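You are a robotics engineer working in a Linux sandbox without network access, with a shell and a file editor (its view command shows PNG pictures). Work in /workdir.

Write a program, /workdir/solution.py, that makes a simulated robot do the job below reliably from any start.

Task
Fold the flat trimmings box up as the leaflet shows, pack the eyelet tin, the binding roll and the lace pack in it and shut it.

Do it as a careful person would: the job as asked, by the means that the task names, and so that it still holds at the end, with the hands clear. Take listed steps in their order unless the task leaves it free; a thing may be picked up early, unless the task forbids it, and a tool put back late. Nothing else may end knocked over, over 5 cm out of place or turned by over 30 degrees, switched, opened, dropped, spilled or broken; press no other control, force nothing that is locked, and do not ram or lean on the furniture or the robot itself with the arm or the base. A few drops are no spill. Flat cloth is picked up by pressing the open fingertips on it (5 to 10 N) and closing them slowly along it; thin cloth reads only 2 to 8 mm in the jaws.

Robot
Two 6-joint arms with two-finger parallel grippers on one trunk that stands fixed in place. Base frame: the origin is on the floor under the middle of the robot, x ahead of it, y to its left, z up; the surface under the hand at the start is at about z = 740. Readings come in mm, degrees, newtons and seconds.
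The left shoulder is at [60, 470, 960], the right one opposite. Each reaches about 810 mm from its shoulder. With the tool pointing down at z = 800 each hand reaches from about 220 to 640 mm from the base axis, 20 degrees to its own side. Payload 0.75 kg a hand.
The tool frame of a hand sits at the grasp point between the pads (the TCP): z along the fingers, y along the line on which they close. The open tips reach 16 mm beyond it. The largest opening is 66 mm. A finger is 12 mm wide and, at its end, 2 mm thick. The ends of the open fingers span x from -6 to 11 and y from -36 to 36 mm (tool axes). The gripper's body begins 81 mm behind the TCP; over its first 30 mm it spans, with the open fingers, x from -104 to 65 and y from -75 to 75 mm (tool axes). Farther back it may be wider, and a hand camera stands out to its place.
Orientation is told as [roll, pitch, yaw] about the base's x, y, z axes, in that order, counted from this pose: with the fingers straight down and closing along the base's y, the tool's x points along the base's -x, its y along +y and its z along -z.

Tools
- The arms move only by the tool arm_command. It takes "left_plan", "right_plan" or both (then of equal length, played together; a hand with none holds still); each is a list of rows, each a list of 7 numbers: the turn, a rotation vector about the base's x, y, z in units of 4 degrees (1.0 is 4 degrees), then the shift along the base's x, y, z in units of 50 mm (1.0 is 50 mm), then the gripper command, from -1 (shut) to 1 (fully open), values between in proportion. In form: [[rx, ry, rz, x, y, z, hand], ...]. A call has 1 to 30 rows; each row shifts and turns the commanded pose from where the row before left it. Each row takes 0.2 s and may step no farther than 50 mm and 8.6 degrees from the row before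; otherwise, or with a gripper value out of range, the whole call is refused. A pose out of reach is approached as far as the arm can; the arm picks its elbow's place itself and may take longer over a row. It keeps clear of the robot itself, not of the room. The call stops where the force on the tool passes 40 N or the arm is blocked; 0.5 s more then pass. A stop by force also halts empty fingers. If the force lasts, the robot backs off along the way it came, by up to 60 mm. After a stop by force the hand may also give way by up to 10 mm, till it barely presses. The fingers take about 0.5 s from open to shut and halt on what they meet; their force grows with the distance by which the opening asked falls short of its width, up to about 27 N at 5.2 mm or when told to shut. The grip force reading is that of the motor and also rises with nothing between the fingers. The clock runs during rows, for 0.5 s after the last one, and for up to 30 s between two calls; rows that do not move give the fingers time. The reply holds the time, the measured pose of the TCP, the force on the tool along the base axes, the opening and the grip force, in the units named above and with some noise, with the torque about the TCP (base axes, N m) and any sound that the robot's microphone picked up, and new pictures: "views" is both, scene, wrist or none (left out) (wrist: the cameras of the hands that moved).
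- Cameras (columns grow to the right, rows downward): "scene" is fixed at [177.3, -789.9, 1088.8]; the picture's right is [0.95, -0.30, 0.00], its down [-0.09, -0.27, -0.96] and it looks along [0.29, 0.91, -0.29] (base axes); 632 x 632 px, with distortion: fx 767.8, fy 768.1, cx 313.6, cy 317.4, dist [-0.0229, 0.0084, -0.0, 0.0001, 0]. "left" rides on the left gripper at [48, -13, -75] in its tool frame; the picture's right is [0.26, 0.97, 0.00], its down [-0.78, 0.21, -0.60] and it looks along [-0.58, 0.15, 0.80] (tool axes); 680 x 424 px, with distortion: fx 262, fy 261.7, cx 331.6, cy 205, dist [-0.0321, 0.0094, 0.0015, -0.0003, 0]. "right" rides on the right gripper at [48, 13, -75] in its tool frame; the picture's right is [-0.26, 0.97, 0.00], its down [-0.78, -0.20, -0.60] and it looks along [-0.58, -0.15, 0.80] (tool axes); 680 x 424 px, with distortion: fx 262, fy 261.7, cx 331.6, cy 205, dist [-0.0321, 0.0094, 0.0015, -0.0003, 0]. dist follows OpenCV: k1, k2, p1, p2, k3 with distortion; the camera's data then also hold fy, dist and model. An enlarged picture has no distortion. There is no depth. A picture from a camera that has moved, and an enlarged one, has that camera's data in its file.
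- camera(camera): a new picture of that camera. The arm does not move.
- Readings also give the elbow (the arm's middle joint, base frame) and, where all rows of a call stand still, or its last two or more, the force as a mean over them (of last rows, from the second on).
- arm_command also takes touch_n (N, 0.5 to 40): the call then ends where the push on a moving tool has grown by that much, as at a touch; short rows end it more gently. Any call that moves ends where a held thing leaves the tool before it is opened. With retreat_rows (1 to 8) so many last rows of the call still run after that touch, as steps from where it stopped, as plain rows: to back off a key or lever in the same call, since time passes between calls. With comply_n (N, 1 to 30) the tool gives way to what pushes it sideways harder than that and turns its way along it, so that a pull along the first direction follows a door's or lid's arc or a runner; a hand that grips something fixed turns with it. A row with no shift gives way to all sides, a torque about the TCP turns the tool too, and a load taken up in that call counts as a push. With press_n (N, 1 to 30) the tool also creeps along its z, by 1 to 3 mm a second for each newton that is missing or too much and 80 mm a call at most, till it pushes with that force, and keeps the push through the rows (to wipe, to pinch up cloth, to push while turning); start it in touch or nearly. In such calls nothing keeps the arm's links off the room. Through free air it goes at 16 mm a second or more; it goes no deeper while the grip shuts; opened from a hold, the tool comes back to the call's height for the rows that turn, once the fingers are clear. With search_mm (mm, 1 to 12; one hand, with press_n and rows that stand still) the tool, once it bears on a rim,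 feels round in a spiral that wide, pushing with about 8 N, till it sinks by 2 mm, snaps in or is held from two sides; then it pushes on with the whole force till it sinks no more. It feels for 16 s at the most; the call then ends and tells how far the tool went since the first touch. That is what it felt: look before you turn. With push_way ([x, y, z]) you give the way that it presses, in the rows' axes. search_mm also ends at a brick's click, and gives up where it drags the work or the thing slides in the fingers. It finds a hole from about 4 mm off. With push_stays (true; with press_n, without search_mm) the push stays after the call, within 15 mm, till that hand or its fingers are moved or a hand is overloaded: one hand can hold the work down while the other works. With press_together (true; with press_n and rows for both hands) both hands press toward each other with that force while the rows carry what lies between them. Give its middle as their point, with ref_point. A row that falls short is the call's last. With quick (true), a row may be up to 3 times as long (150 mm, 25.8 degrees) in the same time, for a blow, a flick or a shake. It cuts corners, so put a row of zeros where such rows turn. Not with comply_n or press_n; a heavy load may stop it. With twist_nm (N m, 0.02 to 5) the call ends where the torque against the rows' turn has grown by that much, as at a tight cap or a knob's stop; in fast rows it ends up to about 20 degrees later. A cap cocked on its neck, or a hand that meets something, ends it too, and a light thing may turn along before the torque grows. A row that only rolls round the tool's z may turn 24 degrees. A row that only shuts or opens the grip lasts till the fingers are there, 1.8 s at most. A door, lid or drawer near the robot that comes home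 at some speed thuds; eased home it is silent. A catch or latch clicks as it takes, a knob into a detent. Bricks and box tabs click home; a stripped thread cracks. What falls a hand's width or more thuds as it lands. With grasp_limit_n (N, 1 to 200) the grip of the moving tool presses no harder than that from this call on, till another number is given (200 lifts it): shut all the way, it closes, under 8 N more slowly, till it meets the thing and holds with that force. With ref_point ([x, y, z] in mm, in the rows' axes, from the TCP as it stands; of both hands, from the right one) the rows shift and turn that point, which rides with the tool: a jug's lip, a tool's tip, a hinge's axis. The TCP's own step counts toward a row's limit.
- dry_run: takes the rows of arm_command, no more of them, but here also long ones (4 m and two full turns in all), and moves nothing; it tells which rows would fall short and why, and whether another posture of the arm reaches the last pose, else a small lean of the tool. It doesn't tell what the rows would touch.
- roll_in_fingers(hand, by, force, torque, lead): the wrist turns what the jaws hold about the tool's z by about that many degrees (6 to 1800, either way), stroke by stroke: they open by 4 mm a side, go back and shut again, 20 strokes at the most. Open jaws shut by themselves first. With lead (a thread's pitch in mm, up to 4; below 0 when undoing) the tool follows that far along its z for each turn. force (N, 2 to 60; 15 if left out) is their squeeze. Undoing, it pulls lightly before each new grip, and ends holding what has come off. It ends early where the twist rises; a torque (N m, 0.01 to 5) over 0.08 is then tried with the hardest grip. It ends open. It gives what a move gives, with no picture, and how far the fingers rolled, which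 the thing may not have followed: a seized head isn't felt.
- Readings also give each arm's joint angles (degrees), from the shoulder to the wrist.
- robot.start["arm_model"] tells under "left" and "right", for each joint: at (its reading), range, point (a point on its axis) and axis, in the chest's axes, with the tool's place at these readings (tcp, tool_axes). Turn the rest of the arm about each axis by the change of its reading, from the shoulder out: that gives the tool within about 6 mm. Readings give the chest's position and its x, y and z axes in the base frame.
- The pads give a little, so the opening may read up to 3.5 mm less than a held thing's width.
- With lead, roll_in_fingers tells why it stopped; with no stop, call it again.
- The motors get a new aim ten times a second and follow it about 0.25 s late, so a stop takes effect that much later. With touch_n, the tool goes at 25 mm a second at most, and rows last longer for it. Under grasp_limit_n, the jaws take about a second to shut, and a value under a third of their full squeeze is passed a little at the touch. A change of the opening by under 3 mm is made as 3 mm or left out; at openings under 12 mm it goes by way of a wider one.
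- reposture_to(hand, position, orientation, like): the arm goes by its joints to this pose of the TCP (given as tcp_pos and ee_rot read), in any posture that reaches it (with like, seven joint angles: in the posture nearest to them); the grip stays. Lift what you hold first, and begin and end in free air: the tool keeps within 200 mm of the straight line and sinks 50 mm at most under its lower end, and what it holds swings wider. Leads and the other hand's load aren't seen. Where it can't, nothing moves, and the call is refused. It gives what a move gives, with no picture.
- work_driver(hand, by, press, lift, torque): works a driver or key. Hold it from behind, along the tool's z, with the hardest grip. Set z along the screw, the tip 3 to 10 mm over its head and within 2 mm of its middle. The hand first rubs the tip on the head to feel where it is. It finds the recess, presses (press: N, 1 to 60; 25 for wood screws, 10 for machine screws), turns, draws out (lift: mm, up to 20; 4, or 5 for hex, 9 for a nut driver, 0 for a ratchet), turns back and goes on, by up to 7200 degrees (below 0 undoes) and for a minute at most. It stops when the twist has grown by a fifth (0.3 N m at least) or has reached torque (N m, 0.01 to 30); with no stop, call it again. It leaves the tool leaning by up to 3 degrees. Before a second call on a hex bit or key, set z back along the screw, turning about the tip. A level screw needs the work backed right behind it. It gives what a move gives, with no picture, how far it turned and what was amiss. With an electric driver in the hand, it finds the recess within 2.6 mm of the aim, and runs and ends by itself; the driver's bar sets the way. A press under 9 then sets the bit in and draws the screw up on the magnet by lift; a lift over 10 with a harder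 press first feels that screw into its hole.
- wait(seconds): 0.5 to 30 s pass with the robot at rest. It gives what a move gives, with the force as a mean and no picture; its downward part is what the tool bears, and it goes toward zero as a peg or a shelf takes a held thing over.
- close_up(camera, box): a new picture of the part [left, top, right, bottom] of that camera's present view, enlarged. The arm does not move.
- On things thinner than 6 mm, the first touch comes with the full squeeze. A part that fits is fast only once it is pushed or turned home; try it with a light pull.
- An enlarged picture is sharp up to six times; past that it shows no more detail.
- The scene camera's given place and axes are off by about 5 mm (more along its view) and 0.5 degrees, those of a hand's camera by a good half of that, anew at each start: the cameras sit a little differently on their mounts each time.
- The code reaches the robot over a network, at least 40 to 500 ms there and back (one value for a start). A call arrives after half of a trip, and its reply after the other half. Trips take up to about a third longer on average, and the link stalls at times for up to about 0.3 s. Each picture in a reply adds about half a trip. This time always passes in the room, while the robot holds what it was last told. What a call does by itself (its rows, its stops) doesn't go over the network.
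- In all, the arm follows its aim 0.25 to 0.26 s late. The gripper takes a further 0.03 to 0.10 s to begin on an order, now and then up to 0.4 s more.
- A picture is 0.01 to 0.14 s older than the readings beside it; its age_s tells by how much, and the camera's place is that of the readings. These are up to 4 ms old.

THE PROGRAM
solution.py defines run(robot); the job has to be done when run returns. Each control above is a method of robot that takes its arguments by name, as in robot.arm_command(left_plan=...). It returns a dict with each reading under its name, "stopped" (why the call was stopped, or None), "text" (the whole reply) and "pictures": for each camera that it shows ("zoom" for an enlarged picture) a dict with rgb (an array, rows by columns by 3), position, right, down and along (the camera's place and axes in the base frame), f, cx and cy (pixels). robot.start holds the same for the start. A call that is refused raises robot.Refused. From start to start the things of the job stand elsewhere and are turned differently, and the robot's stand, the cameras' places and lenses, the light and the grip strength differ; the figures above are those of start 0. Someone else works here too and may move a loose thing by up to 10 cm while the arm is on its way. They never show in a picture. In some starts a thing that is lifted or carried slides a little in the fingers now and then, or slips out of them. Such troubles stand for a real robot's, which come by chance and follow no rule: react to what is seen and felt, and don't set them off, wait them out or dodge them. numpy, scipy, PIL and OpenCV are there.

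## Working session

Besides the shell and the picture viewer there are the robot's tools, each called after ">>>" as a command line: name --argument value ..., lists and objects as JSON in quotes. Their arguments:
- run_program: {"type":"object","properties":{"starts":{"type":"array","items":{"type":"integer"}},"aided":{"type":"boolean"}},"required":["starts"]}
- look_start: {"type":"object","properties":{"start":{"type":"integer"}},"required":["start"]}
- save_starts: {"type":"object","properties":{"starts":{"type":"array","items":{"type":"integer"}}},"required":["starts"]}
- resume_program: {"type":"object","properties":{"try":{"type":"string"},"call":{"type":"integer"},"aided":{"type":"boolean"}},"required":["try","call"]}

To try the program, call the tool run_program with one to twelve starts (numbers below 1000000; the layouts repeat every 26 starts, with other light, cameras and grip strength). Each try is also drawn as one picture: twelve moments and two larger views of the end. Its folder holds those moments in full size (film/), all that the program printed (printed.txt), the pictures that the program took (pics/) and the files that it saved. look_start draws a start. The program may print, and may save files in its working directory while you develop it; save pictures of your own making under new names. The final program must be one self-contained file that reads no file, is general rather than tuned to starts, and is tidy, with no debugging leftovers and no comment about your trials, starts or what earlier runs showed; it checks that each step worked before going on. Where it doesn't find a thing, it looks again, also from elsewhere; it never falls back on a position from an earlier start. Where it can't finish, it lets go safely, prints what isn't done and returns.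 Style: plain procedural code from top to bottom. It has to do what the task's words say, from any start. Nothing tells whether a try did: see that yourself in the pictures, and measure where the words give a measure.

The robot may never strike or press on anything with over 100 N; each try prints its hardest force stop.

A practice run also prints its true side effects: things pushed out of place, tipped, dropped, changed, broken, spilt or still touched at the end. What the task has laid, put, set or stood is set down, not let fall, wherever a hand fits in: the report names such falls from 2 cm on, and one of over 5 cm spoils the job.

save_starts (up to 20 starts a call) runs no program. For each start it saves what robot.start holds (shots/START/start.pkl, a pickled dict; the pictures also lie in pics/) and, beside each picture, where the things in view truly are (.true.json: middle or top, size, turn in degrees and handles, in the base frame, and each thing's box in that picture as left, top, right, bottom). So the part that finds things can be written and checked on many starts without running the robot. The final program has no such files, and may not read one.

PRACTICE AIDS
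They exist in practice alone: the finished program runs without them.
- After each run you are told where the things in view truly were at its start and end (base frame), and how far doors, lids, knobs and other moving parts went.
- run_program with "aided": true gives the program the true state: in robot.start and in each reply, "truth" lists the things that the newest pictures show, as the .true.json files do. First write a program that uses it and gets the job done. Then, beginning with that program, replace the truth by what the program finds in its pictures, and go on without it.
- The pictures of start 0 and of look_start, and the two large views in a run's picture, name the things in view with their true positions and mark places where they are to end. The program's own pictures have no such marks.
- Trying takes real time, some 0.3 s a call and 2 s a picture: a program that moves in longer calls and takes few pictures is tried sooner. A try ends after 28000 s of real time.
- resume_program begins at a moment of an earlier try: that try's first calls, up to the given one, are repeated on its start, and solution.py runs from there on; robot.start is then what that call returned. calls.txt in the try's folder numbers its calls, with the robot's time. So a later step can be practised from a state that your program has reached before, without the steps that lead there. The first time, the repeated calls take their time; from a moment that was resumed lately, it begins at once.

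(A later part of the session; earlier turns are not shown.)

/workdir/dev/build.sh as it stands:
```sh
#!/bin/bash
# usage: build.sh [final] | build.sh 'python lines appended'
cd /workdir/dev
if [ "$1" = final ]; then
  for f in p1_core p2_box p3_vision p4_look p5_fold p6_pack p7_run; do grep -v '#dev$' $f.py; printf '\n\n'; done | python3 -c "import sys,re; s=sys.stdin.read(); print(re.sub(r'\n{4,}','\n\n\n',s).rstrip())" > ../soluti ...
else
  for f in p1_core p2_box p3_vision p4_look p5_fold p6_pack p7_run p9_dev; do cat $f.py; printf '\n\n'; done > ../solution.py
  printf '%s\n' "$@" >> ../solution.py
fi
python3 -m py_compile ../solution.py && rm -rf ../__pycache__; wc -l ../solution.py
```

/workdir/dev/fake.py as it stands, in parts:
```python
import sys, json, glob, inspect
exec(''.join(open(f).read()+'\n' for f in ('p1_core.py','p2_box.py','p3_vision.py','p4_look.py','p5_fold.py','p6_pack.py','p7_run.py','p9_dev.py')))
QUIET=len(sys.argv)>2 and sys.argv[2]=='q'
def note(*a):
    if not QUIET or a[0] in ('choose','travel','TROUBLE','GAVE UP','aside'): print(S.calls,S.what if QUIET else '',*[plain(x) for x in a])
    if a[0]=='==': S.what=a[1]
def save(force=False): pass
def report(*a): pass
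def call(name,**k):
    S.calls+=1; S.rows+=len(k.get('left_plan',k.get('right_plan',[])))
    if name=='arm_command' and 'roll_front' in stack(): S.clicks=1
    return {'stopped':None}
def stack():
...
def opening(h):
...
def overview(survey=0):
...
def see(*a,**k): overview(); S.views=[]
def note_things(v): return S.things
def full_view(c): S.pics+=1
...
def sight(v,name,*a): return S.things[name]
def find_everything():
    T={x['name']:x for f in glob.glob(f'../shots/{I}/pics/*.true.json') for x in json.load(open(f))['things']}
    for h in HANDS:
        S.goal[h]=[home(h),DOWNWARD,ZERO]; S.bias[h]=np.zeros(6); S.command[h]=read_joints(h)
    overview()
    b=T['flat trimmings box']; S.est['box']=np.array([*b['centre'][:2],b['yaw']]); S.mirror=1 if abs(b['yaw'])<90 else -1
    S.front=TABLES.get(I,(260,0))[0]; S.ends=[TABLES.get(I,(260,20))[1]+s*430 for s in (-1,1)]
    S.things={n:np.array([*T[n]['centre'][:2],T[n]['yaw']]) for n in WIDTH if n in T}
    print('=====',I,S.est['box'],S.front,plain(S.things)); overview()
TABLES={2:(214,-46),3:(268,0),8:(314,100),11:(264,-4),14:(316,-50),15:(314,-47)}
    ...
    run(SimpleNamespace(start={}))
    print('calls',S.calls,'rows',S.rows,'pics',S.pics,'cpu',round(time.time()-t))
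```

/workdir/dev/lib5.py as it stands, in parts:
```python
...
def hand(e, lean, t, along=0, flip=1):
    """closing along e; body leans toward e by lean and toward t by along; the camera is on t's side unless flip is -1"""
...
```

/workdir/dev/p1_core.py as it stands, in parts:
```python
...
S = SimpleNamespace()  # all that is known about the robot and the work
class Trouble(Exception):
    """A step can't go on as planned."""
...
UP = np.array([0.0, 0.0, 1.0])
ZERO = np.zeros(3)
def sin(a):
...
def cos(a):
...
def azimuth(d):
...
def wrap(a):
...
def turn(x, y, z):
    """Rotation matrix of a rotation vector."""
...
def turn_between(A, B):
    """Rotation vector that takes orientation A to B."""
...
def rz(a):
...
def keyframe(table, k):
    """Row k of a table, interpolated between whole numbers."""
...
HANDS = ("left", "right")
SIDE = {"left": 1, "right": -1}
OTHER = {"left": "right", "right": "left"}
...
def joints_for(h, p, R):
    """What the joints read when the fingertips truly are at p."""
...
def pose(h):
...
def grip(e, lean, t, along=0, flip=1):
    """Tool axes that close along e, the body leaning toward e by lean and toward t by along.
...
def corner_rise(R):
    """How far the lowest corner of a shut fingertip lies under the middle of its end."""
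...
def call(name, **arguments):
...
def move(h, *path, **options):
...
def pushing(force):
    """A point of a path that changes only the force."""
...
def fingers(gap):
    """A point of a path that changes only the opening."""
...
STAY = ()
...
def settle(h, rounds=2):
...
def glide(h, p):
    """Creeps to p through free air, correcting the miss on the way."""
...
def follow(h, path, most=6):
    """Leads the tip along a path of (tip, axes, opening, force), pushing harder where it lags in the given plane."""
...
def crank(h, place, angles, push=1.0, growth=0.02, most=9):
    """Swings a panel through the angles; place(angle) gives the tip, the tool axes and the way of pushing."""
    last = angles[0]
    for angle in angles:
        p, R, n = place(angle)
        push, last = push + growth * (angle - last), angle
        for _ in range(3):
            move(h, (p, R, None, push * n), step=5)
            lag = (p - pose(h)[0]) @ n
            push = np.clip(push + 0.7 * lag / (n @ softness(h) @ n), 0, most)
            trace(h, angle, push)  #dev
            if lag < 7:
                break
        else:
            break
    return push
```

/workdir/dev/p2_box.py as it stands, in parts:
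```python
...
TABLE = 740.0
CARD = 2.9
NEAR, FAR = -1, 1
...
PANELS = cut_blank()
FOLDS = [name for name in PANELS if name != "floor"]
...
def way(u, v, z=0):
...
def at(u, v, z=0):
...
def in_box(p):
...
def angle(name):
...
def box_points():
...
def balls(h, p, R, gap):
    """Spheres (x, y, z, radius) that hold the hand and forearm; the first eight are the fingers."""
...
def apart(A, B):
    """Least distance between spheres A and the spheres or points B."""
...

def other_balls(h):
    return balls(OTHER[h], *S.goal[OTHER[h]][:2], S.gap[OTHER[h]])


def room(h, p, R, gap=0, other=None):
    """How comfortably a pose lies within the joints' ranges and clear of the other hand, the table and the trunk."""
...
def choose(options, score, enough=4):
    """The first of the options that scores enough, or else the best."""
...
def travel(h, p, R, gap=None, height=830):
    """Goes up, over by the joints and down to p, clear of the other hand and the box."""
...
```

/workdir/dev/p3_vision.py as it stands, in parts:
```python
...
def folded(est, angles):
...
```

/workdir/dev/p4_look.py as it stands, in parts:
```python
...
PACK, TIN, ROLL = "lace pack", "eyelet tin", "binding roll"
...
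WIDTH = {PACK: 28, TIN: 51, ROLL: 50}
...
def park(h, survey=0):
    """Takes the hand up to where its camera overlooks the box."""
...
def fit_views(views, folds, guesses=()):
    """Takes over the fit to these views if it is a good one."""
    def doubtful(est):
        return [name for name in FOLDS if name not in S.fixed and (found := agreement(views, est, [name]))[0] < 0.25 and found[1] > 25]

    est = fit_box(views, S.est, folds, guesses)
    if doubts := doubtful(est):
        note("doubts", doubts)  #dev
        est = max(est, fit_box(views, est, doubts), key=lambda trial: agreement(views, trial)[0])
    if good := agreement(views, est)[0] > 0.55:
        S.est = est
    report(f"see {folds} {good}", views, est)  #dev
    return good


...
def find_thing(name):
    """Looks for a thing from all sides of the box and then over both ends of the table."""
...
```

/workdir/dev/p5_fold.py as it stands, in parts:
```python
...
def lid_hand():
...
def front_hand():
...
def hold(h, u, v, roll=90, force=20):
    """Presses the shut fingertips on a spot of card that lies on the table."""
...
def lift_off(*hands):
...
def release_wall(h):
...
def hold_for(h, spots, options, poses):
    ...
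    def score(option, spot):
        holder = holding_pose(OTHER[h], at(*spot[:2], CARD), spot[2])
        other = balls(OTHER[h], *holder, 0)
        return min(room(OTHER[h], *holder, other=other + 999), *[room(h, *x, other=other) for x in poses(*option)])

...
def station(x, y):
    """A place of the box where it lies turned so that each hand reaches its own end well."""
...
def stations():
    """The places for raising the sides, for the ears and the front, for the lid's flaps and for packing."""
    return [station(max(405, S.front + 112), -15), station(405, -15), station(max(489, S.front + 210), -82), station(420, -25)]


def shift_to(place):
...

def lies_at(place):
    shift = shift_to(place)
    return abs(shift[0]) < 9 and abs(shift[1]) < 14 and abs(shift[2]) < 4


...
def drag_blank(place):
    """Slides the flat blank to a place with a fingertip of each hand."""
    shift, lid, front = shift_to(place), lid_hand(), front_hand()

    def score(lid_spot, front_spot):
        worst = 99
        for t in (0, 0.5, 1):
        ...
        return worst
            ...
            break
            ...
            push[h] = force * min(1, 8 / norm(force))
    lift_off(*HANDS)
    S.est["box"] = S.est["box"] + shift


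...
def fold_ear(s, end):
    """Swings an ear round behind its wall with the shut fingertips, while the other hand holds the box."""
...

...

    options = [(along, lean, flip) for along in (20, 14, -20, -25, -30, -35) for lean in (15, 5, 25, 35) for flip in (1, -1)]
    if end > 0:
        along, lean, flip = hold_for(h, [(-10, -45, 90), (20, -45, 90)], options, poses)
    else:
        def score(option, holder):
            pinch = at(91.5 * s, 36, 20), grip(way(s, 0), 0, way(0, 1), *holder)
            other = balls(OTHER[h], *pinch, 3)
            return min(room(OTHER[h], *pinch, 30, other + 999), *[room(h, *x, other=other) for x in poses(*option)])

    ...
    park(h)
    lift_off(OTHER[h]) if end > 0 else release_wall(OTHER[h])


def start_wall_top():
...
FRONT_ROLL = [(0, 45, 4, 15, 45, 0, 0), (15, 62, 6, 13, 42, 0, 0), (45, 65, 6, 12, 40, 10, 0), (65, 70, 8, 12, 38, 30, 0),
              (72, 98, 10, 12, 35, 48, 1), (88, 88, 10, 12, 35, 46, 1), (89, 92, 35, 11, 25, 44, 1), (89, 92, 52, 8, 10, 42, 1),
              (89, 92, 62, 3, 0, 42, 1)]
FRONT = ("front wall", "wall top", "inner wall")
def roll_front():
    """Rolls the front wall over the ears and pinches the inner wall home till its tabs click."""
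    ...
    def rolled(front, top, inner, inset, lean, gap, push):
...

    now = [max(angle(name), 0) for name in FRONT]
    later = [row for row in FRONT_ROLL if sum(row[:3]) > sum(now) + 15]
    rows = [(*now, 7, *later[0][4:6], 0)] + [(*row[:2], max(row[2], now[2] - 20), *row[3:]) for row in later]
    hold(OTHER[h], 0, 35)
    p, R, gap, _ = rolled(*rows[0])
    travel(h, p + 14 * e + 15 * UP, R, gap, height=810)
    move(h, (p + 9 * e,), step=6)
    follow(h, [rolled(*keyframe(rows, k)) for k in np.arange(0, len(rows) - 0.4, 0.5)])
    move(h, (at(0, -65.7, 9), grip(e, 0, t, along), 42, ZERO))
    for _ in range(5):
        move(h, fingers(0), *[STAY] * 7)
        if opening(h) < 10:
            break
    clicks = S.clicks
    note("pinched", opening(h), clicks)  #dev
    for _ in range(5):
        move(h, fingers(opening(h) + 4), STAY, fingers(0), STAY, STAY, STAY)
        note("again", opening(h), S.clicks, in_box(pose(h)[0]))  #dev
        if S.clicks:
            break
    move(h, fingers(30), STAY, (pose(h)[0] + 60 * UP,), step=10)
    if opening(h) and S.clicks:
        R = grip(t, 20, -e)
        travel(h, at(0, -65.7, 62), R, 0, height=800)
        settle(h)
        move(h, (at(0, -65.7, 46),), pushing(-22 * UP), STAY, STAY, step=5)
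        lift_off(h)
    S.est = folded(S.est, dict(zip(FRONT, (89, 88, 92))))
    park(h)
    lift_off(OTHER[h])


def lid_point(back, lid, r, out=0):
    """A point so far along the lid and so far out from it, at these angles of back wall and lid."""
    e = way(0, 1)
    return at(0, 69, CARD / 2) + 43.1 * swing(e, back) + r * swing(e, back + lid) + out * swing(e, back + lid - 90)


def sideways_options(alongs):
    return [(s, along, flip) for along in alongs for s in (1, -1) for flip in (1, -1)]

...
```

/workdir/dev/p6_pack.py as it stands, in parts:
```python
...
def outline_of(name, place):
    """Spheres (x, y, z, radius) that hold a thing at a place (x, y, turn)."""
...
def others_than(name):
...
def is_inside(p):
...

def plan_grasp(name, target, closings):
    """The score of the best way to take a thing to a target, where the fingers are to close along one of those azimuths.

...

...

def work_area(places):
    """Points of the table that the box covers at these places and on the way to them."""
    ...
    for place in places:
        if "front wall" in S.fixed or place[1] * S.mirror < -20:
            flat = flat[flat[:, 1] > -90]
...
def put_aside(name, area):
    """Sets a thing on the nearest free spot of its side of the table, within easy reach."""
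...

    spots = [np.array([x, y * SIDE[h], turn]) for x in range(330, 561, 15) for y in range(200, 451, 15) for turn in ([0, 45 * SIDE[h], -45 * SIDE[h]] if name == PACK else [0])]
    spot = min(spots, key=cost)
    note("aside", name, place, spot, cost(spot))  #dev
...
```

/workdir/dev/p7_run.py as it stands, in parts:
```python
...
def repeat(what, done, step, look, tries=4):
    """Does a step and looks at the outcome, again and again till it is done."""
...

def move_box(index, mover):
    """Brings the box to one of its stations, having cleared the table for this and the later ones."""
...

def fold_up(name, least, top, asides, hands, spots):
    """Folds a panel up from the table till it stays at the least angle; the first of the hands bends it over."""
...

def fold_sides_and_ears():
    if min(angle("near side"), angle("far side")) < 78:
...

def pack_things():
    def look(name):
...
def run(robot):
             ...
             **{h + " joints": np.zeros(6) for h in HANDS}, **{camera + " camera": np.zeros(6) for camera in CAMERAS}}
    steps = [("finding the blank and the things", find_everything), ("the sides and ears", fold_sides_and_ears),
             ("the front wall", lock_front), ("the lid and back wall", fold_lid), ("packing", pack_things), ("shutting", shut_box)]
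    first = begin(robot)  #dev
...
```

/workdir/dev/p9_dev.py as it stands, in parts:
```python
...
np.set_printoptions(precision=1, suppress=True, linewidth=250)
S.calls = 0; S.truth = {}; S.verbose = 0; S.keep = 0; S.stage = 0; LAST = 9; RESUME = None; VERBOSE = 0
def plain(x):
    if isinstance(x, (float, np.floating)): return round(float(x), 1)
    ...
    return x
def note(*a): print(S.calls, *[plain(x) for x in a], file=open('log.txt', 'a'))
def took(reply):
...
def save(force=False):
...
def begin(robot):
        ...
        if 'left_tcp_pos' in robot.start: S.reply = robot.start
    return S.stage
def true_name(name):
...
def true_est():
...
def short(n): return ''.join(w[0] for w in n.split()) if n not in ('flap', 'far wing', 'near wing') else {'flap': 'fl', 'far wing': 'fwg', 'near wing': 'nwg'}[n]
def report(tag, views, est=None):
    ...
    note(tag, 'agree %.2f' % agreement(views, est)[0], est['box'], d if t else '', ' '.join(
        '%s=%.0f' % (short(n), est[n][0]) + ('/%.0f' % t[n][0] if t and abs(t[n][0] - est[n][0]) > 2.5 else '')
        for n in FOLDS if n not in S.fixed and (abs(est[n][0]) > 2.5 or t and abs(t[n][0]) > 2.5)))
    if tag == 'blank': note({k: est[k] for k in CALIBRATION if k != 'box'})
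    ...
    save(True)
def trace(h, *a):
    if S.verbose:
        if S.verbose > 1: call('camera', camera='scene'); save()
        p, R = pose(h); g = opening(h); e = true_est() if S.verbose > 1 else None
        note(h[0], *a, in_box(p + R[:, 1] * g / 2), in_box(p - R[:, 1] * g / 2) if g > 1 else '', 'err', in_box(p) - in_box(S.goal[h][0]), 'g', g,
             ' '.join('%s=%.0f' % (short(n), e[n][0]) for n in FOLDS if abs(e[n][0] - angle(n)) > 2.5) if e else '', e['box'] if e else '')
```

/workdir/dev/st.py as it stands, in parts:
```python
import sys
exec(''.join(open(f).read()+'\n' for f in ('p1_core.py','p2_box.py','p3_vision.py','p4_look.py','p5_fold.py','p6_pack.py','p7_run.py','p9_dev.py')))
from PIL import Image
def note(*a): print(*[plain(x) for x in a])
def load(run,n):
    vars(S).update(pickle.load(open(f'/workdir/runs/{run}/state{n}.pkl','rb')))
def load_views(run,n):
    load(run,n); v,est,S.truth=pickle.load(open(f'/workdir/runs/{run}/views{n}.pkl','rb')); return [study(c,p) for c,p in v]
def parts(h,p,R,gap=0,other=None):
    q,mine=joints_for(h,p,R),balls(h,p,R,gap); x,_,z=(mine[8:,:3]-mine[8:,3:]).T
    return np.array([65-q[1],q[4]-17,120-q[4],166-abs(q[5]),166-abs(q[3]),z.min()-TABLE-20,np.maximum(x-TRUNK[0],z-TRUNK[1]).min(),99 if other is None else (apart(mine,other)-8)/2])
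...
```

```bash
cd /workdir/dev; python3 - <<'E'
s=open('p6_pack.py').read()
a=s.index('def plan_grasp'); b=s.index('def work_area')
new='''def route(place, target):
    """The stops (x, y, lift) on a thing's way: low over the table and round the lid, high only over the box's wall."""
    stops = [(place, 28), (target, 28)]
    if is_inside(target) and not is_inside(place):
        (_, v, _), (u_end, v_end, _) = in_box(np.r_[place[:2], 0]), in_box(np.r_[target[:2], 0])
        detour = [at(u_end, -125)] if v < -100 else [at(185, min(v, 260)), at(185, 130)] * int(v > 130) + [at(148, v_end)]
        stops = [(place, 28), *[(p, 28) for p in detour], (detour[-1], 54), (target, 54)]
    return np.array([(*p[:2], lift) for p, lift in [(place, CARD * is_inside(place)), *stops, (target, CARD * is_inside(target))]])


def carrying(stops, R, gap, swivel):
    """The hand's poses at these stops; it has done its turn before it crosses the wall."""
    z = 3.5 + corner_rise(R) + abs(R[2, 1]) * gap / 2
    offset = np.r_[R[:2, 2] * (10 - z), TABLE + z]
    lengths = np.cumsum(np.r_[0, norm(np.diff(stops[:, :2], axis=0), axis=1)])
    turns = [rz(swivel * t) for t in np.clip(lengths / (lengths[max(2, len(stops) - 4)] + 1e-6), 0, 1)]
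    return [(p + T @ offset, T @ R) for p, T in zip(stops, turns)]


def finely(path, step=50, swivel=30):
    """A path of poses with more poses in between; its turns are about the vertical."""
    poses = path[:1]
    for (a, A), (b, B) in zip(path, path[1:]):
        spin = turn_between(A, B)
        poses += [(a + (b - a) * t, turn(*spin * t) @ A) for t in np.linspace(0, 1, int(max(norm(b - a) / step, norm(spin) / swivel)) + 2)[1:]]
    return poses


def plan_grasp(name, target, closings):
    """The best way to take a thing to a target, where the fingers are to close along one of those azimuths.

    Returns its score, the hand, its axes and opening at the thing and its turn on the way."""
    place = S.things[name]
    h, stops = "left" if (place[1] + target[1]) > 0 else "right", route(place, target)
    obstacles = np.r_[np.c_[box_points(), np.full(len(box_points()), 2)], others_than(name)]
    obstacles = obstacles[obstacles[:, 2] > TABLE + 6]

    def grasp(along, lean, flip, start, end):
        e, skew = rz(start)[:, 0], abs(cos(start - place[2])) if name == PACK else 0
        gap = min(66, WIDTH[name] + (10 if is_inside(place) else 20) + 25 * skew)
        return grip(e, lean, np.cross(UP, e), along, flip), gap, wrap(end - start)

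    def score(*option):
        R, gap, swivel = grasp(*option)
        path = carrying(stops, R, gap, swivel)
        worst = min(room(h, *path[1]), room(h, *path[-2]))
        if worst > -3:
            way_there = finely(path[1:])
            jump = abs(np.diff([joints_for(h, *x)[5] for x in way_there])).max()
            worst = min(worst, 90 - jump, *[room(h, *x) for x in way_there], apart(balls(h, *path[0], gap), obstacles) + 2)
            if worst > -3:
                worst = min(worst, *[apart(balls(h, *x, WIDTH[name] + 7), obstacles) + 6 for x in way_there])
        return worst

    if name == PACK:
        options = [(along, lean, flip, place[2] + side + skew, end) for along in (0, 10, 20, 30, 38) for lean in (0, 8, -8, 14, -14)
                   for skew in (0, 12, -12, 24, -24) for side in (90, -90) for flip in (1, -1) for end in closings]
        options.sort(key=lambda x: x[0] + 3 * abs(x[1]) + 200 * abs(cos(x[3] - place[2])))
    else:
        options = [(along, 0, flip, end + swivel, end) for along in (0, 10, 20, 30, 38) for swivel in sorted(range(-150, 151, 15), key=abs)
                   for flip in (1, -1) for end in closings]
    option = choose(options, score, 3)
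    note("grasp", name, option, score(*option))  #dev
    return score(*option), h, *grasp(*option)


def pick_up(name, target, closings):
    """Takes a thing, after a last look at it from just above; tells the hand and its path to the target."""
    for _ in range(4):
        _, h, R, gap, swivel = plan_grasp(name, target, closings)
        before = S.things[name]
        travel(h, carrying(route(before, target), R, gap, swivel)[0][0] - 75 * R[:, 2], R, 66, height=850)
        found = sight(full_view(h), name, CARD * is_inside(before))
        note("hover", name, before, found, S.truth.get(name, {}).get("centre"))  #dev
        if found is None:
            find_thing(name)
            continue
        S.things[name] = found
        if norm(found[:2] - before[:2]) < 10 and (name != PACK or abs(sin(found[2] - before[2])) < 0.12):
            break
    else:
        raise Trouble(f"the {name} doesn't stay put")
    (p, _), *path = carrying(route(found, target), R, gap, swivel)
    move(h, (p + 22 * UP, R, gap), step=15)
    settle(h)
    glide(h, p)
    if pose(h)[0][2] > p[2] + 5:
        raise Trouble(f"a finger has come down on the {name}")
    S.held = h
    move(h, fingers(0), STAY, STAY, STAY, grasp_limit_n=16)
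    note("took", name, opening(h), pose(h)[0] - p)  #dev
    if abs(opening(h) - WIDTH[name] + 1) > 5:
        raise Trouble(f"the {name} was missed")
    return h, path


def bring(name, target, closings):
    """Carries a thing to a target and sets it down."""
    h, (lifted, *on_the_way, above, (down, R)) = pick_up(name, target, closings)
    move(h, lifted, step=6)
    for poses in (on_the_way, [above]):
        if poses:
            move(h, *poses, step=15)
            settle(h)
    move(h, (down + 12 * UP,), step=6)
    glide(h, down)
    move(h, pushing(-2 * UP), STAY)
    note("set", name, opening(h), pose(h)[0] - down)  #dev
    if abs(opening(h) - WIDTH[name]) > 8:
        raise Trouble(f"the {name} has slipped out")
    S.held, S.things[name] = None, np.r_[target[:2], azimuth(R[:, 1]) + 90]
    move(h, fingers(WIDTH[name] + 7), STAY, pushing(ZERO), (pose(h)[0] + 60 * UP,), step=8, grasp_limit_n=200)


'''
s=s[:a]+new+s[b:]
s=s.replace('''    spots = [np.array([x, y * SIDE[h], turn]) for x in range(330, 561, 15) for y in range(200, 451, 15) for turn in ([0, 45 * SIDE[h], -45 * SIDE[h]] if name == PACK else [0])]
''','''    yaws = (0, 45 * SIDE[h], -45 * SIDE[h]) if name == PACK else (0,)
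    spots = [np.array([x, y * SIDE[h], yaw]) for x in range(330, 561, 15) for y in range(200, 451, 15) for yaw in yaws]
''')
open('p6_pack.py','w').write(s)
E
sed -i "s/'GAVE UP','aside')/'GAVE UP','aside','grasp')/" fake.py
python3 fake.py 'range(16)' q | grep -v "^The box\|^calls" | uniq | sed 's/pack the [a-z]* [a-z]* //; s/=====/\n/' | cut -c1-100 | paste -sd' ' | sed 's/  */ /g; s/ \([0-9]* \[ *[0-9]*\. *-\?[0-9]*\. *-\?[0-9]*\.\] [23][0-9][0-9] \)/\n\1/g' | sed 's/lace pack:[^]]*]//; s/eyelet tin:[^]]*]//; s/binding roll:[^]]*]*//'| cut -c1-420
```

```text
0 [456. 21. 35.] 260   
1 [ 468. 48. -175.] 260   binding roll 2 put the lace pack aside aside lace pack [ 529. -277. 28.] [ 480 -320 0] 65.2 2 put the lace pack aside grasp lace pack (0 0 1 118.0 90) 21.5 431 grasp lace pack (10 -8 -1 270.0 60.0) 6.5 448 choose (30 0 1 -30.0 -30.0) 1.7 448 grasp eyelet tin (30 0 1 -30.0 -30.0) 1.7 448 choose (30 0 1 -30.0 -30.0) 1.7 448 grasp eyelet tin (30 0 1 -30.0 -30.0) 1.7 466 grasp binding roll (0 0 
2 [368. 9. 159.] 214   
3 [426. -73. 7.] 268   
4 [ 416. 110. -150.] 260   
5 [ 447. 36. -164.] 260    [ 480 -320 0] 18.4 2 put the lace pack aside grasp lace pack (0 0 1 137.0 90) 27.9 18 put the eyelet tin aside aside eyelet tin [424. 238. 51.] [435 290 0] 56.0 18 put the eyelet tin aside grasp eyelet tin (0 0 1 -180 -180) 25.5 448 grasp lace pack (10 -8 -1 270.0 60.0) 6.5 465 choose (30 0 1 -30.0 -30.0) 1.7 465 grasp eyelet tin (30 0 1 -30.0 -30.0) 1.7 465 choose (30 0 1 -30.0 -30.0) 1.7 
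6 [407. 105. 176.] 260    [ 450 -290 45] 18.1 4 put the lace pack aside grasp lace pack (0 0 -1 -75.0 135) 6.3 431 grasp lace pack (10 -8 1 135.0 60.0) 6.2 448 choose (30 0 1 0.0 -30.0) 1.7 448 grasp eyelet tin (30 0 1 0.0 -30.0) 1.7 448 choose (30 0 1 0.0 -30.0) 1.7 448 grasp eyelet tin (30 0 1 0.0 -30.0) 1.7 465 grasp binding roll (0 0 1 -30.0 -30.0) 8.8
7 [485. -57. 17.] 260    [420 320 0] 30.4 2 put the eyelet tin aside grasp eyelet tin (0 0 1 -180 -180) 22.2 428 grasp lace pack (0 0 1 267.0 120.0) 6.6 446 grasp eyelet tin (20 0 1 30.0 30.0) 8.3 463 grasp binding roll (20 0 1 30.0 30.0) 9.5
8 [ 448. 152. -176.] 314   
9 [427. 142. 179.] 260   
10 [ 420. 31. -166.] 260    [465 290 0] 44.6 2 put the eyelet tin aside grasp eyelet tin (0 0 1 -180 -180) 28.7 18 put the binding roll aside aside binding roll [609. 140. -27.] [555 245 0] 193.1 18 put the binding roll aside grasp binding roll (20 0 1 45 45) 6.6 445 grasp lace pack (10 -8 1 232.0 60.0) 6.2 464 choose (30 0 1 -30.0 -30.0) 1.7 464 grasp eyelet tin (30 0 1 -30.0 -30.0) 1.7 464 choose (30 0 1 -30.0 -30.
11 [ 432. -6. -155.] 264   
12 [473. -41. 16.] 260   
13 [369. -16. -34.] 260    [480 335 0] 70.0 4 put the eyelet tin aside grasp eyelet tin (0 0 1 -180 -180) 22.5 431 grasp lace pack (0 0 1 248.0 120.0) 6.6 449 grasp eyelet tin (20 0 1 30.0 30.0) 9.2 466 grasp binding roll (20 0 1 15.0 30.0) 7.3
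14 [ 480. -144. 19.] 316    [495 275 0] 120.2 4 put the binding roll aside grasp binding roll (0 0 1 -180 -180) 17.1 368 fold the flap up choose (left -1 30 -1) 0.8 441 grasp lace pack (0 0 -1 -63.0 300.0) 6.6 458 grasp eyelet tin (20 0 1 30.0 30.0) 9.2 475 grasp binding roll (20 0 1 30.0 30.0) 9.5
15 [474. -16. -10.] 314   
```

```bash
cd /workdir/dev; python3 - <<'E'
s=open('fake.py').read()
a=s.index('def note(*a):'); b=s.index('def save')
s=s[:a]+'''def note(*a):
    if not QUIET: print(S.calls,*[plain(x) for x in a])
    elif a[0] in SHOW: print('|',S.what,*[plain(x) for x in a],end=' ')
    if a[0]=='==': S.what=''.join(w[0] for w in a[1].split())
SHOW=('choose','travel','TROUBLE','GAVE UP')+tuple(sys.argv[3].split(',')) if len(sys.argv)>3 else ('choose','travel','TROUBLE','GAVE UP')
if len(sys.argv)>4: exec(sys.argv[4])
'''+s[b:]
s=s.replace("print('=====',I,S.est['box'],S.front,plain(S.things)); overview()","print(I,S.mirror,end=' '); overview()").replace("    print('calls',S.calls,'rows',S.rows,'pics',S.pics,'cpu',round(time.time()-t))","    if not QUIET: print('calls',S.calls,'rows',S.rows,'pics',S.pics,'cpu',round(time.time()-t))")
open('fake.py','w').write(s)
E
for st in "428,-15" "428,-30" "428,-45" "420,-30"; do echo $st; python3 fake.py '[15]' q hold_for,ear,lift "LAST=2
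def stations(): return [station($st),station($st),station(524,-82),station(420,-25)]" | sed 's/table [^|]*//g'; done
cat > /tmp/a.py <<'E'
exec(open('/workdir/dev/st.py').read())
load('087_start15',376)
for box in ((405,-15,30),(428,-30,30)):
  S.est['box']=np.array(box,float)
  e,t=way(0,-1),way(-1,0)
  other=balls('right',at(0,-65.7,9),grip(e,0,t,25),9)
  print(box,parts('right',at(0,-65.7,9),grip(e,0,t,25),9).round())
  for u in (55,70,-55,-70):
    res=[]
    for along in (20,30,40,50):
      for lean in (-20,-10,0,10,20,30):
        for flip in (1,-1):
          R=grip(way(np.sign(u),0),lean,way(0,1),along,flip)
          res.append((parts('left',at(u,-64,48),R,0,other).min().round(1),along,lean,flip))
    print(u,[plain(x) for x in sorted(res)[::-1][:5]])
E
python3 /tmp/a.py
```

```text
428,-15
15 1 | ftnsu lift right 30 1 | ftnsu hold_for (1 10 -1) (10 25 90) | ftfsu lift left 20 1 | ftfsu hold_for (1 35 1) (-10 -45 90) | ftnbei hold_for (20 15 1) (-10 -45 90) | ftfbei hold_for (20 15 1) (-10 -45 90) | ftffei ear -30 15 -1 (15 -1) | ftnfei choose ((-20 25 1) (10 1)) 1.3 | ftnfei ear -20 25 1 (10 1) | ltfw lift right 20 1 
428,-30
15 1 | ftnsu lift right 20 1 | ftnsu hold_for (1 10 -1) (10 25 90) | ftfsu lift left 20 1 | ftfsu hold_for (1 35 1) (-10 -45 90) | ftnbei hold_for (20 15 1) (-10 -45 90) | ftfbei hold_for (20 15 1) (-10 -45 90) | ftffei ear -25 15 -1 (15 -1) | ftnfei ear -20 15 1 (20 1) | ltfw lift right 20 1 
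428,-45
15 1 | ftnsu lift right 10 1 | ftnsu hold_for (1 10 -1) (10 25 90) | ftfsu lift left 20 1 | ftfsu choose ((1 35 -1) (-10 -45 90)) 3.0 | ftfsu hold_for (1 35 -1) (-10 -45 90) | ftnbei hold_for (20 15 1) (-10 -45 90) | ftfbei hold_for (20 15 1) (-10 -45 90) | ftffei ear -25 15 -1 (15 -1) | ftnfei ear -20 15 1 (20 1) | ltfw lift right 20 1 
420,-30
15 1 | ftnsu lift right 10 1 | ftnsu hold_for (1 10 -1) (10 25 90) | ftfsu lift left 20 1 | ftfsu hold_for (1 35 1) (-10 -45 90) | ftnbei hold_for (20 5 1) (20 -45 90) | ftfbei hold_for (20 15 1) (-10 -45 90) | ftffei ear -25 15 -1 (15 -1) | ftnfei ear -20 15 1 (20 1) | ltfw lift right 20 1 
(405, -15, 30) [ 24.   9.  94. 133. 146.  36. 128.  99.]
55 ['(10.4 50 30 -1)', '(10.2 50 30 1)', '(9.2 50 20 1)', '(8.9 50 20 -1)', '(7.6 40 30 -1)']
70 ['(10.6 50 20 1)', '(10.4 50 20 -1)', '(9.5 50 30 -1)', '(9.2 50 30 1)', '(9.2 40 20 -1)']
-55 ['(-11.5 50 30 -1)', '(-12.1 50 -10 -1)', '(-12.3 50 30 1)', '(-12.5 40 30 -1)', '(-12.7 30 30 -1)']
-70 ['(-9.6 50 30 -1)', '(-9.8 50 20 -1)', '(-10.9 50 -20 -1)', '(-11.8 40 30 -1)', '(-11.9 50 10 -1)']
(428, -30, 30) [ 23.   9.  94. 139. 149.  36. 141.  99.]
55 ['(7.9 50 20 -1)', '(7.7 50 20 1)', '(6.3 40 10 -1)', '(5.2 50 30 -1)', '(4.8 50 30 1)']
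70 ['(6.9 50 20 -1)', '(6.6 50 20 1)', '(6.2 40 10 -1)', '(5.5 40 10 1)', '(5.0 50 10 1)']
-55 ['(-11.5 50 30 -1)', '(-12.1 50 -10 -1)', '(-12.3 50 30 1)', '(-12.5 40 30 -1)', '(-12.7 30 30 -1)']
-70 ['(-9.6 50 30 -1)', '(-9.8 50 20 -1)', '(-10.9 50 -20 -1)', '(-11.8 40 30 -1)', '(-11.9 50 10 -1)']
```

```bash
cd /workdir/dev; python3 - <<'E'
s=open('p1_core.py').read()
s=s.replace('''            if lag < 7:
                break
        else:
            break
    return push''','''            if lag < 7:
                break
        else:
            if angle < angles[-1] - 30:
                raise Trouble("the panel doesn't give way")
            break
    return push''')
open('p1_core.py','w').write(s)

s=open('p2_box.py').read()
s=s.replace('''def other_balls(h):''','''NOBODY = np.zeros((1, 4))


def other_balls(h):''')
open('p2_box.py','w').write(s)

s=open('p5_fold.py').read()
s=s.replace('other=other + 999)','other=NOBODY)').replace('30, other + 999)','30, NOBODY)')
s=s.replace('''    """The places for raising the sides, for the ears and the front, for the lid's flaps and for packing."""
    return [station(max(405, S.front + 112), -15), station(405, -15), station(max(489, S.front + 210), -82), station(420, -25)]''',
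'''    """The places for making the walls, for folding the lid's flaps and for packing."""
    return [station(426, -30), station(max(489, S.front + 210), -82), station(420, -25)]''')
s=s.replace('''def lies_at(place):
    shift = shift_to(place)
    return abs(shift[0]) < 9 and abs(shift[1]) < 14 and abs(shift[2]) < 4''','''def lies_at(place, slack=1):
    return (abs(shift_to(place)) < slack * np.array([8, 14, 4])).all()''')
s=s.replace('''    """Slides the flat blank to a place with a fingertip of each hand."""
    shift, lid, front = shift_to(place), lid_hand(), front_hand()''','''    """Slides the flat blank to a place with a fingertip of each hand; they go a little farther, as the card lags behind."""
    shift, lid, front = shift_to(place), lid_hand(), front_hand()
    lag = np.clip(0.3 * shift, [-12, -25, -10], [12, 25, 10])
    shift, goal = shift + lag, S.est["box"] + shift''')
s=s.replace('''    lift_off(*HANDS)
    S.est["box"] = S.est["box"] + shift''','''    lift_off(*HANDS)
    S.est["box"] = goal''')
s=s.replace('''    lag = np.clip(0.3 * shift, [-12, -25, -10], [12, 25, 10])
    shift, goal = shift + lag, S.est["box"] + shift''','''    goal, shift = S.est["box"] + shift, shift + np.clip(0.3 * shift, [-12, -25, -10], [12, 25, 10])''')
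s=s.replace('''    lift_off(OTHER[h]) if end > 0 else release_wall(OTHER[h])''','''    if end > 0:
        lift_off(OTHER[h])
    else:
        release_wall(OTHER[h])''')
a=s.index('    now = [max(angle(name), 0) for name in FRONT]'); b=s.index('def lid_point')
s=s[:a]+'''    now = [max(angle(name), 0) for name in FRONT]
    if sum(now) > 135:
        rows, approach = FRONT_ROLL[4:], [36 * e + 22 * UP, 30 * e + 8 * UP, 15 * e + 7 * UP]
    else:
        later = [row for row in FRONT_ROLL if sum(row[:3]) > sum(now) + 15]
        rows, approach = [(*now, 7, *later[0][4:6], 0), *later], [14 * e + 15 * UP, 9 * e]
    hold(OTHER[h], 0, 35)
    p, R, gap, _ = rolled(*rows[0])
    travel(h, p + approach[0], R, gap, height=810)
    move(h, *[(p + offset,) for offset in approach[1:]], step=6)
    follow(h, [rolled(*keyframe(rows, k)) for k in np.arange(0, len(rows) - 0.4, 0.5)])
    move(h, (at(0, -65.7, 9), grip(e, 0, t, along), 42, ZERO))
    S.clicks = 0
    for _ in range(4):
        move(h, fingers(0), *[STAY] * 7)
        trace(h, "pinch", S.clicks)  #dev
        if opening(h) < 10:
            seat_tabs(h)
            break
    move(h, fingers(max(30, opening(h) + 8)), STAY, (pose(h)[0] + 60 * UP,), step=10, grasp_limit_n=200)
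    S.est = folded(S.est, dict(zip(FRONT, (89, 88, 92))))
    park(h)
    lift_off(OTHER[h])


def seat_tabs(h):
    """While one hand holds the front wall together, the other presses on its top till the tabs click into the floor."""
    for _ in range(DRAGS):  #dev
        p = np.r_[pose(h)[0][:2], TABLE + 22]  #dev
        move(h, fingers(13), (p,), step=5)  #dev
        move(h, fingers(0), STAY, STAY, grasp_limit_n=9)  #dev
        trace(h, "regrip", S.clicks)  #dev
        move(h, (p - 13 * UP, None, None, -20 * UP), STAY, STAY, step=4)  #dev
        trace(h, "dragged", S.clicks)  #dev
        move(h, pushing(ZERO))  #dev
    lid, p = OTHER[h], at(60, in_box(pose(h)[0])[1] + 1.5, 45)
    R, = choose([(grip(way(1, 0), lean, way(0, 1), along, flip),) for along in (35, 40, 45, 50) for lean in (10, 20) for flip in (1, -1)],
                lambda R: room(lid, p, R))
    p = p + corner_rise(R) * UP - np.r_[6 * R[:2, 0] * -np.sign(R[2, 0]), 0]
    lift_off(lid)
    travel(lid, p + 16 * UP, R, 0, height=810)
    settle(lid)
    move(h, fingers(0), STAY, grasp_limit_n=5)
    for _ in range(3):
        move(lid, (p,), pushing(-22 * UP), STAY, STAY, STAY, step=5)
        trace(lid, "top", S.clicks)  #dev
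        if S.clicks:
            break
        move(h, fingers(opening(h) + 4), STAY, fingers(0), STAY, STAY, STAY, grasp_limit_n=14)
    lift_off(lid)


'''+s[b:]
open('p5_fold.py','w').write(s)

s=open('p7_run.py').read()
a=s.index('def move_box'); b=s.index('def fold_up')
s=s[:a]+'''def move_box(index, slack=1):
    """Brings the box to one of its stations, having cleared the table for this and the later ones."""
    place = stations()[index]
    if lies_at(place, slack):
        return
    note_things(overview())
    area = work_area(stations()[index:])
    for name in WIDTH:
        repeat(f"put the {name} aside", lambda: apart(outline_of(name, S.things[name]), area) > (35 if index == 0 else 20),
               lambda: put_aside(name, area), see)
    slide = slide_by_wall if angle("far side") > 70 else drag_blank
    repeat("move the box", lambda: lies_at(place), lambda: slide(place), see)


'''+s[b:]
a=s.index('def fold_sides_and_ears'); b=s.index('def pack_things')
s=s[:a]+'''def fold_sides():
    move_box(0)
    fold_up("near side", 78, 147, (-48, -34), [front_hand()], [(10, 25, 90), (10, 25, 0), (30, 45, 90)])
    fold_up("far side", 78, 147, (25, 17), [lid_hand()], [(-10, -45, 90), (-30, -45, 90)])


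def fold_ears():
    def step():
        move_box(0, slack=2)
        fold_ear(s, end)

    for s, end, name in ((NEAR, 1, "near back ear"), (FAR, 1, "far back ear"), (FAR, -1, "far front ear"), (NEAR, -1, "near front ear")):
        repeat(f"fold the {name} in", lambda: angle(name) > 74, step, lambda: see(name))


def lock_front():
    def step():
        fold_ears()
        move_box(0, slack=2)
        if sum(angle(name) for name in FRONT) < 8:
            start_wall_top()
        else:
            roll_front()

    guesses = [dict(zip(FRONT, angles)) for angles in ((0, 0, 0), (0, 14, 0), (10, 30, 0), (30, 45, 0), (50, 55, 10), (51, 55, 55), (89, 88, 92))]
    repeat("lock the front wall", lambda: angle("front wall") > 82 and sum(angle(name) for name in FRONT) > 250,
           step, lambda: see(guesses=guesses), tries=TRIES)
    S.est = folded(S.est, {"front wall": 89, "wall top": 88, "inner wall": 92, "near front ear": 90, "far front ear": 90})
    S.fixed = {*FRONT, "near front ear", "far front ear"}


def fold_lid():
    move_box(1)
    lid, front = lid_hand(), front_hand()
    fold_up("near wing", 88, 161, (0, 0), [front, lid], [(30, 200, 0), (30, 200, 90), (50, 210, 90)])
    fold_up("far wing", 88, 161, (15, 15), [lid, front], [(-15, 150, 0), (-15, 150, 90), (-30, 130, 90)])
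    fold_up("flap", 50, 113, (20, 20), [lid, front], [(0, 155, 90), (0, 135, 90), (0, 155, 0)])


def lift_lid():
    move_box(2)
    repeat("raise the back wall", lambda: angle("back wall") > 33, raise_back, lambda: see("back wall", "lid"), tries=5)


'''+s[b:]
s=s.replace('''("the sides and ears", fold_sides_and_ears),
             ("the front wall", lock_front), ("the lid and back wall", fold_lid), ("packing", pack_things), ("shutting", shut_box)]''',
'''("the sides", fold_sides), ("the ears", fold_ears),
             ("the front wall", lock_front), ("the lid's flaps", fold_lid), ("the back wall", lift_lid),
             ("packing", pack_things), ("shutting", shut_box)]''')
open('p7_run.py','w').write(s)
s=open('p6_pack.py').read()
s=s.replace('place[1] * S.mirror < -20','place[1] * S.mirror < -50')
open('p6_pack.py','w').write(s)
s=open('p9_dev.py').read()
s=s.replace("VERBOSE = 0\n","VERBOSE = 0; DRAGS = 0; TRIES = 8; STAGE = None; KEEP = 0\n").replace("    return S.stage","    S.keep = KEEP\n    return S.stage if STAGE is None else STAGE")
open('p9_dev.py','w').write(s)
s=open('fake.py').read()
s=s.replace("if name=='arm_command' and 'roll_front' in stack()","if name=='arm_command' and 'seat_tabs' in stack()")
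open('fake.py','w').write(s)
E
python3 fake.py 'range(16)' q | cut -c1-300
```

```text
0 1 The box is folded, packed and shut.
1 -1 | ptet choose (30 0 1 -30.0 -30.0) 1.7 | ptet choose (30 0 1 -30.0 -30.0) 1.7 The box is folded, packed and shut.
2 -1 | ptet choose (30 0 1 0.0 -30.0) 1.7 | ptet choose (30 0 1 0.0 -30.0) 1.7 The box is folded, packed and shut.
3 1 The box is folded, packed and shut.
4 -1 | ptet choose (30 0 1 -30.0 -30.0) 1.7 | ptet choose (30 0 1 -30.0 -30.0) 1.7 The box is folded, packed and shut.
5 -1 | ptet choose (30 0 1 -30.0 -30.0) 1.7 | ptet choose (30 0 1 -30.0 -30.0) 1.7 The box is folded, packed and shut.
6 -1 | ptet choose (30 0 1 0.0 -30.0) 1.7 | ptet choose (30 0 1 0.0 -30.0) 1.7 The box is folded, packed and shut.
7 1 The box is folded, packed and shut.
8 -1 | ftfu choose (right -1 30 -1) 1.0 | ptet choose (30 0 1 -30.0 -30.0) 1.7 | ptet choose (30 0 1 -30.0 -30.0) 1.7 The box is folded, packed and shut.
9 -1 | ptet choose (30 0 1 -30.0 -30.0) 1.7 | ptet choose (30 0 1 -30.0 -30.0) 1.7 The box is folded, packed and shut.
10 -1 | ptet choose (30 0 1 -30.0 -30.0) 1.7 | ptet choose (30 0 1 -30.0 -30.0) 1.7 The box is folded, packed and shut.
11 -1 | ptet choose (30 0 1 -30.0 -30.0) 1.7 | ptet choose (30 0 1 -30.0 -30.0) 1.7 The box is folded, packed and shut.
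12 1 The box is folded, packed and shut.
13 1 The box is folded, packed and shut.
14 1 | ftfu choose (left -1 30 -1) 0.8 The box is folded, packed and shut.
15 1 | ftfu choose (left -1 30 -1) 1.0 The box is folded, packed and shut.
```

```bash
cd /workdir/dev; python3 - <<'E'
s=open('p9_dev.py').read()
a=s.index('def trace')
s=s[:a]+'''def trace(h, *a):
    level = VERBOSE.get(S.stage, 0) if isinstance(VERBOSE, dict) else VERBOSE
    if level:
        level = level if S.truth else 1
        if level > 1: call('camera', camera='scene'); save()
        p, R = pose(h); g = opening(h); e = true_est() if level > 1 else None
        names = {3: FRONT, 7: ('back wall', 'lid', 'flap', 'near wing', 'far wing')}.get(S.stage) or [n for n in FOLDS if e and n in PANELS and true_name(n) in S.truth and abs(e[n][0] - angle(n)) > 3.5]
        r0 = lambda x: np.round(x).astype(int)
        note(h[0], *[r0(x) if isinstance(x, np.ndarray) else x for x in a], r0(in_box(p + R[:, 1] * g / 2)), r0(in_box(p - R[:, 1] * g / 2)) if g > 1 else '', 'err', r0(in_box(p) - in_box(S.goal[h][0])), 'g', g,
             ' '.join('%s=%.0f' % (short(n), e[n][0]) for n in names) if e else '', r0(e['box']) if e else '')
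'''
s=s.replace("def note(*a): print(S.calls, *[plain(x) for x in a], file=open('log.txt', 'a'))","def note(*a): print(' '.join(' '.join(str(plain(x)) for x in (S.calls, *a)).replace('[ ', '[').split()), file=open('log.txt', 'a'))")
s=s.replace("('/%.0f' % t[n][0] if t and abs(t[n][0] - est[n][0]) > 2.5 else '')\n        for n in FOLDS if n not in S.fixed and (abs(est[n][0]) > 2.5 or t and abs(t[n][0]) > 2.5)))",
"('/%.0f' % t[n][0] if t and true_name(n) in S.truth and S.calls - S.truth[true_name(n)]['call'] < 4 and abs(t[n][0] - est[n][0]) > 3.5 else '')\n        for n in FOLDS if n not in S.fixed and (abs(est[n][0] - getattr(S, 'shown', {}).get(n, 0)) > 3.5 or t and true_name(n) in S.truth and S.calls - S.truth[true_name(n)]['call'] < 4 and abs(t[n][0] - est[n][0]) > 3.5)))\n    S.shown = {n: est[n][0] for n in FOLDS}")
open('p9_dev.py','w').write(s)
s=open('p4_look.py').read()
s=s.replace('report(f"see {folds} {good}", views, est)','report("see" if good else "BAD", views, est)')
open('p4_look.py','w').write(s)
E
./build.sh "RESUME='/workdir/runs/087_start15/state376.pkl'; STAGE=3; TRIES=2; DRAGS=2; VERBOSE={3:2,7:2}"
```

```text
1937 ../solution.py
```

>>> resume_program --try "087_start15" --call 376 --aided true

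```text
start 15: the program ran to its end; ended at 1625 s after 509 calls; force stops 1, the hardest at 40 N; side effects: none; picture: runs/088_start15/film.png
truly, at the start (base frame, mm): flat trimmings box middle [474.0, -16.0, 741.0], turned -10.0 degrees; eyelet tin middle [379.0, 342.0, 748.0], turned -113.0 degrees; flat trimmings box inside top [475.0, -15.0, 743.0], turned -10.0 degrees; binding roll middle [629.0, 287.0, 748.0], turned 77.0 degrees; lace pack middle [426.0, -299.0, 748.0], turned 54.0 degrees; flat trimmings box lid flap middle [517.0, 238.0, 741.0], turned to 0.0 degrees (shut 90.0, open 0.0); flat trimmings box left lid wing middle [402.0, 177.0, 741.0], turned to 0.0 degrees (shut 90.0, open 0.0); flat trimmings box left front ear middle [348.0, -89.0, 741.0], turned to -0.0 degrees (shut 90.0, open 0.0); flat trimmings box lid middle [504.0, 158.0, 741.0], turned to 0.0 degrees (shut 90.0, open 0.0); flat trimmings box left side middle [363.0, 2.0, 741.0], turned to 0.0 degrees (shut 90.0, open 0.0); flat trimmings box front wall middle [459.0, -106.0, 741.0], turned to -0.0 degrees (shut 90.0, open 0.0); flat trimmings box wall top middle [455.0, -130.0, 741.0], turned to -0.0 degrees (shut 90.0, open 0.0); flat trimmings box inner wall middle [451.0, -154.0, 741.0], turned to 0.0 degrees (shut 90.0, open 0.0); flat trimmings box left back ear middle [378.0, 91.0, 741.0], turned to 0.0 degrees (shut 90.0, open 0.0); flat trimmings box back wall middle [489.0, 73.0, 741.0], turned to -0.0 degrees (shut 90.0, open 0.0); flat trimmings box right lid wing middle [606.0, 143.0, 741.0], turned to 0.0 degrees (shut 90.0, open 0.0)
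truly, at the end (base frame, mm): flat trimmings box middle [427.0, -46.0, 741.0], turned 30.0 degrees; flat trimmings box inside top [426.0, -45.0, 743.0], turned 30.0 degrees; binding roll middle [384.0, -38.0, 751.0], turned 79.0 degrees; flat trimmings box wall top middle [460.0, -104.0, 785.0], turned to 87.0 degrees (shut 90.0, open 0.0); flat trimmings box right back ear middle [452.0, 44.0, 763.0], turned to 89.3 degrees (shut 90.0, open 0.0); flat trimmings box front wall middle [462.0, -106.0, 763.0], turned to 89.3 degrees (shut 90.0, open 0.0); flat trimmings box inner wall middle [458.0, -100.0, 764.0], turned to 92.0 degrees (shut 90.0, open 0.0); flat trimmings box back wall middle [392.0, 14.0, 763.0], turned to 87.3 degrees (shut 90.0, open 0.0); flat trimmings box lid flap middle [456.0, -96.0, 762.0], turned to 84.4 degrees (shut 90.0, open 0.0); flat trimmings box left side middle [348.0, -92.0, 763.0], turned to 89.6 degrees (shut 90.0, open 0.0); flat trimmings box left lid wing middle [350.0, -85.0, 766.0], turned to 94.4 degrees (shut 90.0, open 0.0); flat trimmings box lid middle [424.0, -40.0, 782.0], turned to 95.1 degrees (shut 90.0, open 0.0); flat trimmings box right lid wing middle [498.0, 1.0, 766.0], turned to 97.0 degrees (shut 90.0, open 0.0); flat trimmings box right side middle [506.0, 0.0, 763.0], turned to 89.6 degrees (shut 90.0, open 0.0)
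truly, parts that move: flat trimmings box lid flap turns from 90 (shut) to 0 (open) degrees: 0 at the start, 0 to 120.2 on the way, 84.4 at the end; flat trimmings box left lid wing turns from 90 (shut) to 0 (open) degrees: 0 at the start, 0 to 163.7 on the way, 94.4 at the end; flat trimmings box left front ear turns from 90 (shut) to 0 (open) degrees: -0 at the start, -29.2 to 151.2 on the way, 89.5 at the end; flat trimmings box lid turns from 90 (shut) to 0 (open) degrees: 0 at the start, -0.3 to 95.1 on the way, 95.1 at the end; flat trimmings box left side turns from 90 (shut) to 0 (open) degrees: 0 at the start, 0 to 146.9 on the way, 89.6 at the end; flat trimmings box front wall turns from 90 (shut) to 0 (open) degrees: -0 at the start, -0.3 to 90.6 on the way, 89.3 at the end; flat trimmings box wall top turns from 90 (shut) to 0 (open) degrees: -0 at the start, -0 to 98.3 on the way, 87 at the end; flat trimmings box inner wall turns from 90 (shut) to 0 (open) degrees: 0 at the start, -0.5 to 109 on the way, 92 at the end
lock the front wall: stopped in row 2 (left hand): the force on the tool passed its limit at 40 N (the readings are from after the stop); the commanded pose is now the measured one
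The box is folded, packed and shut.
```

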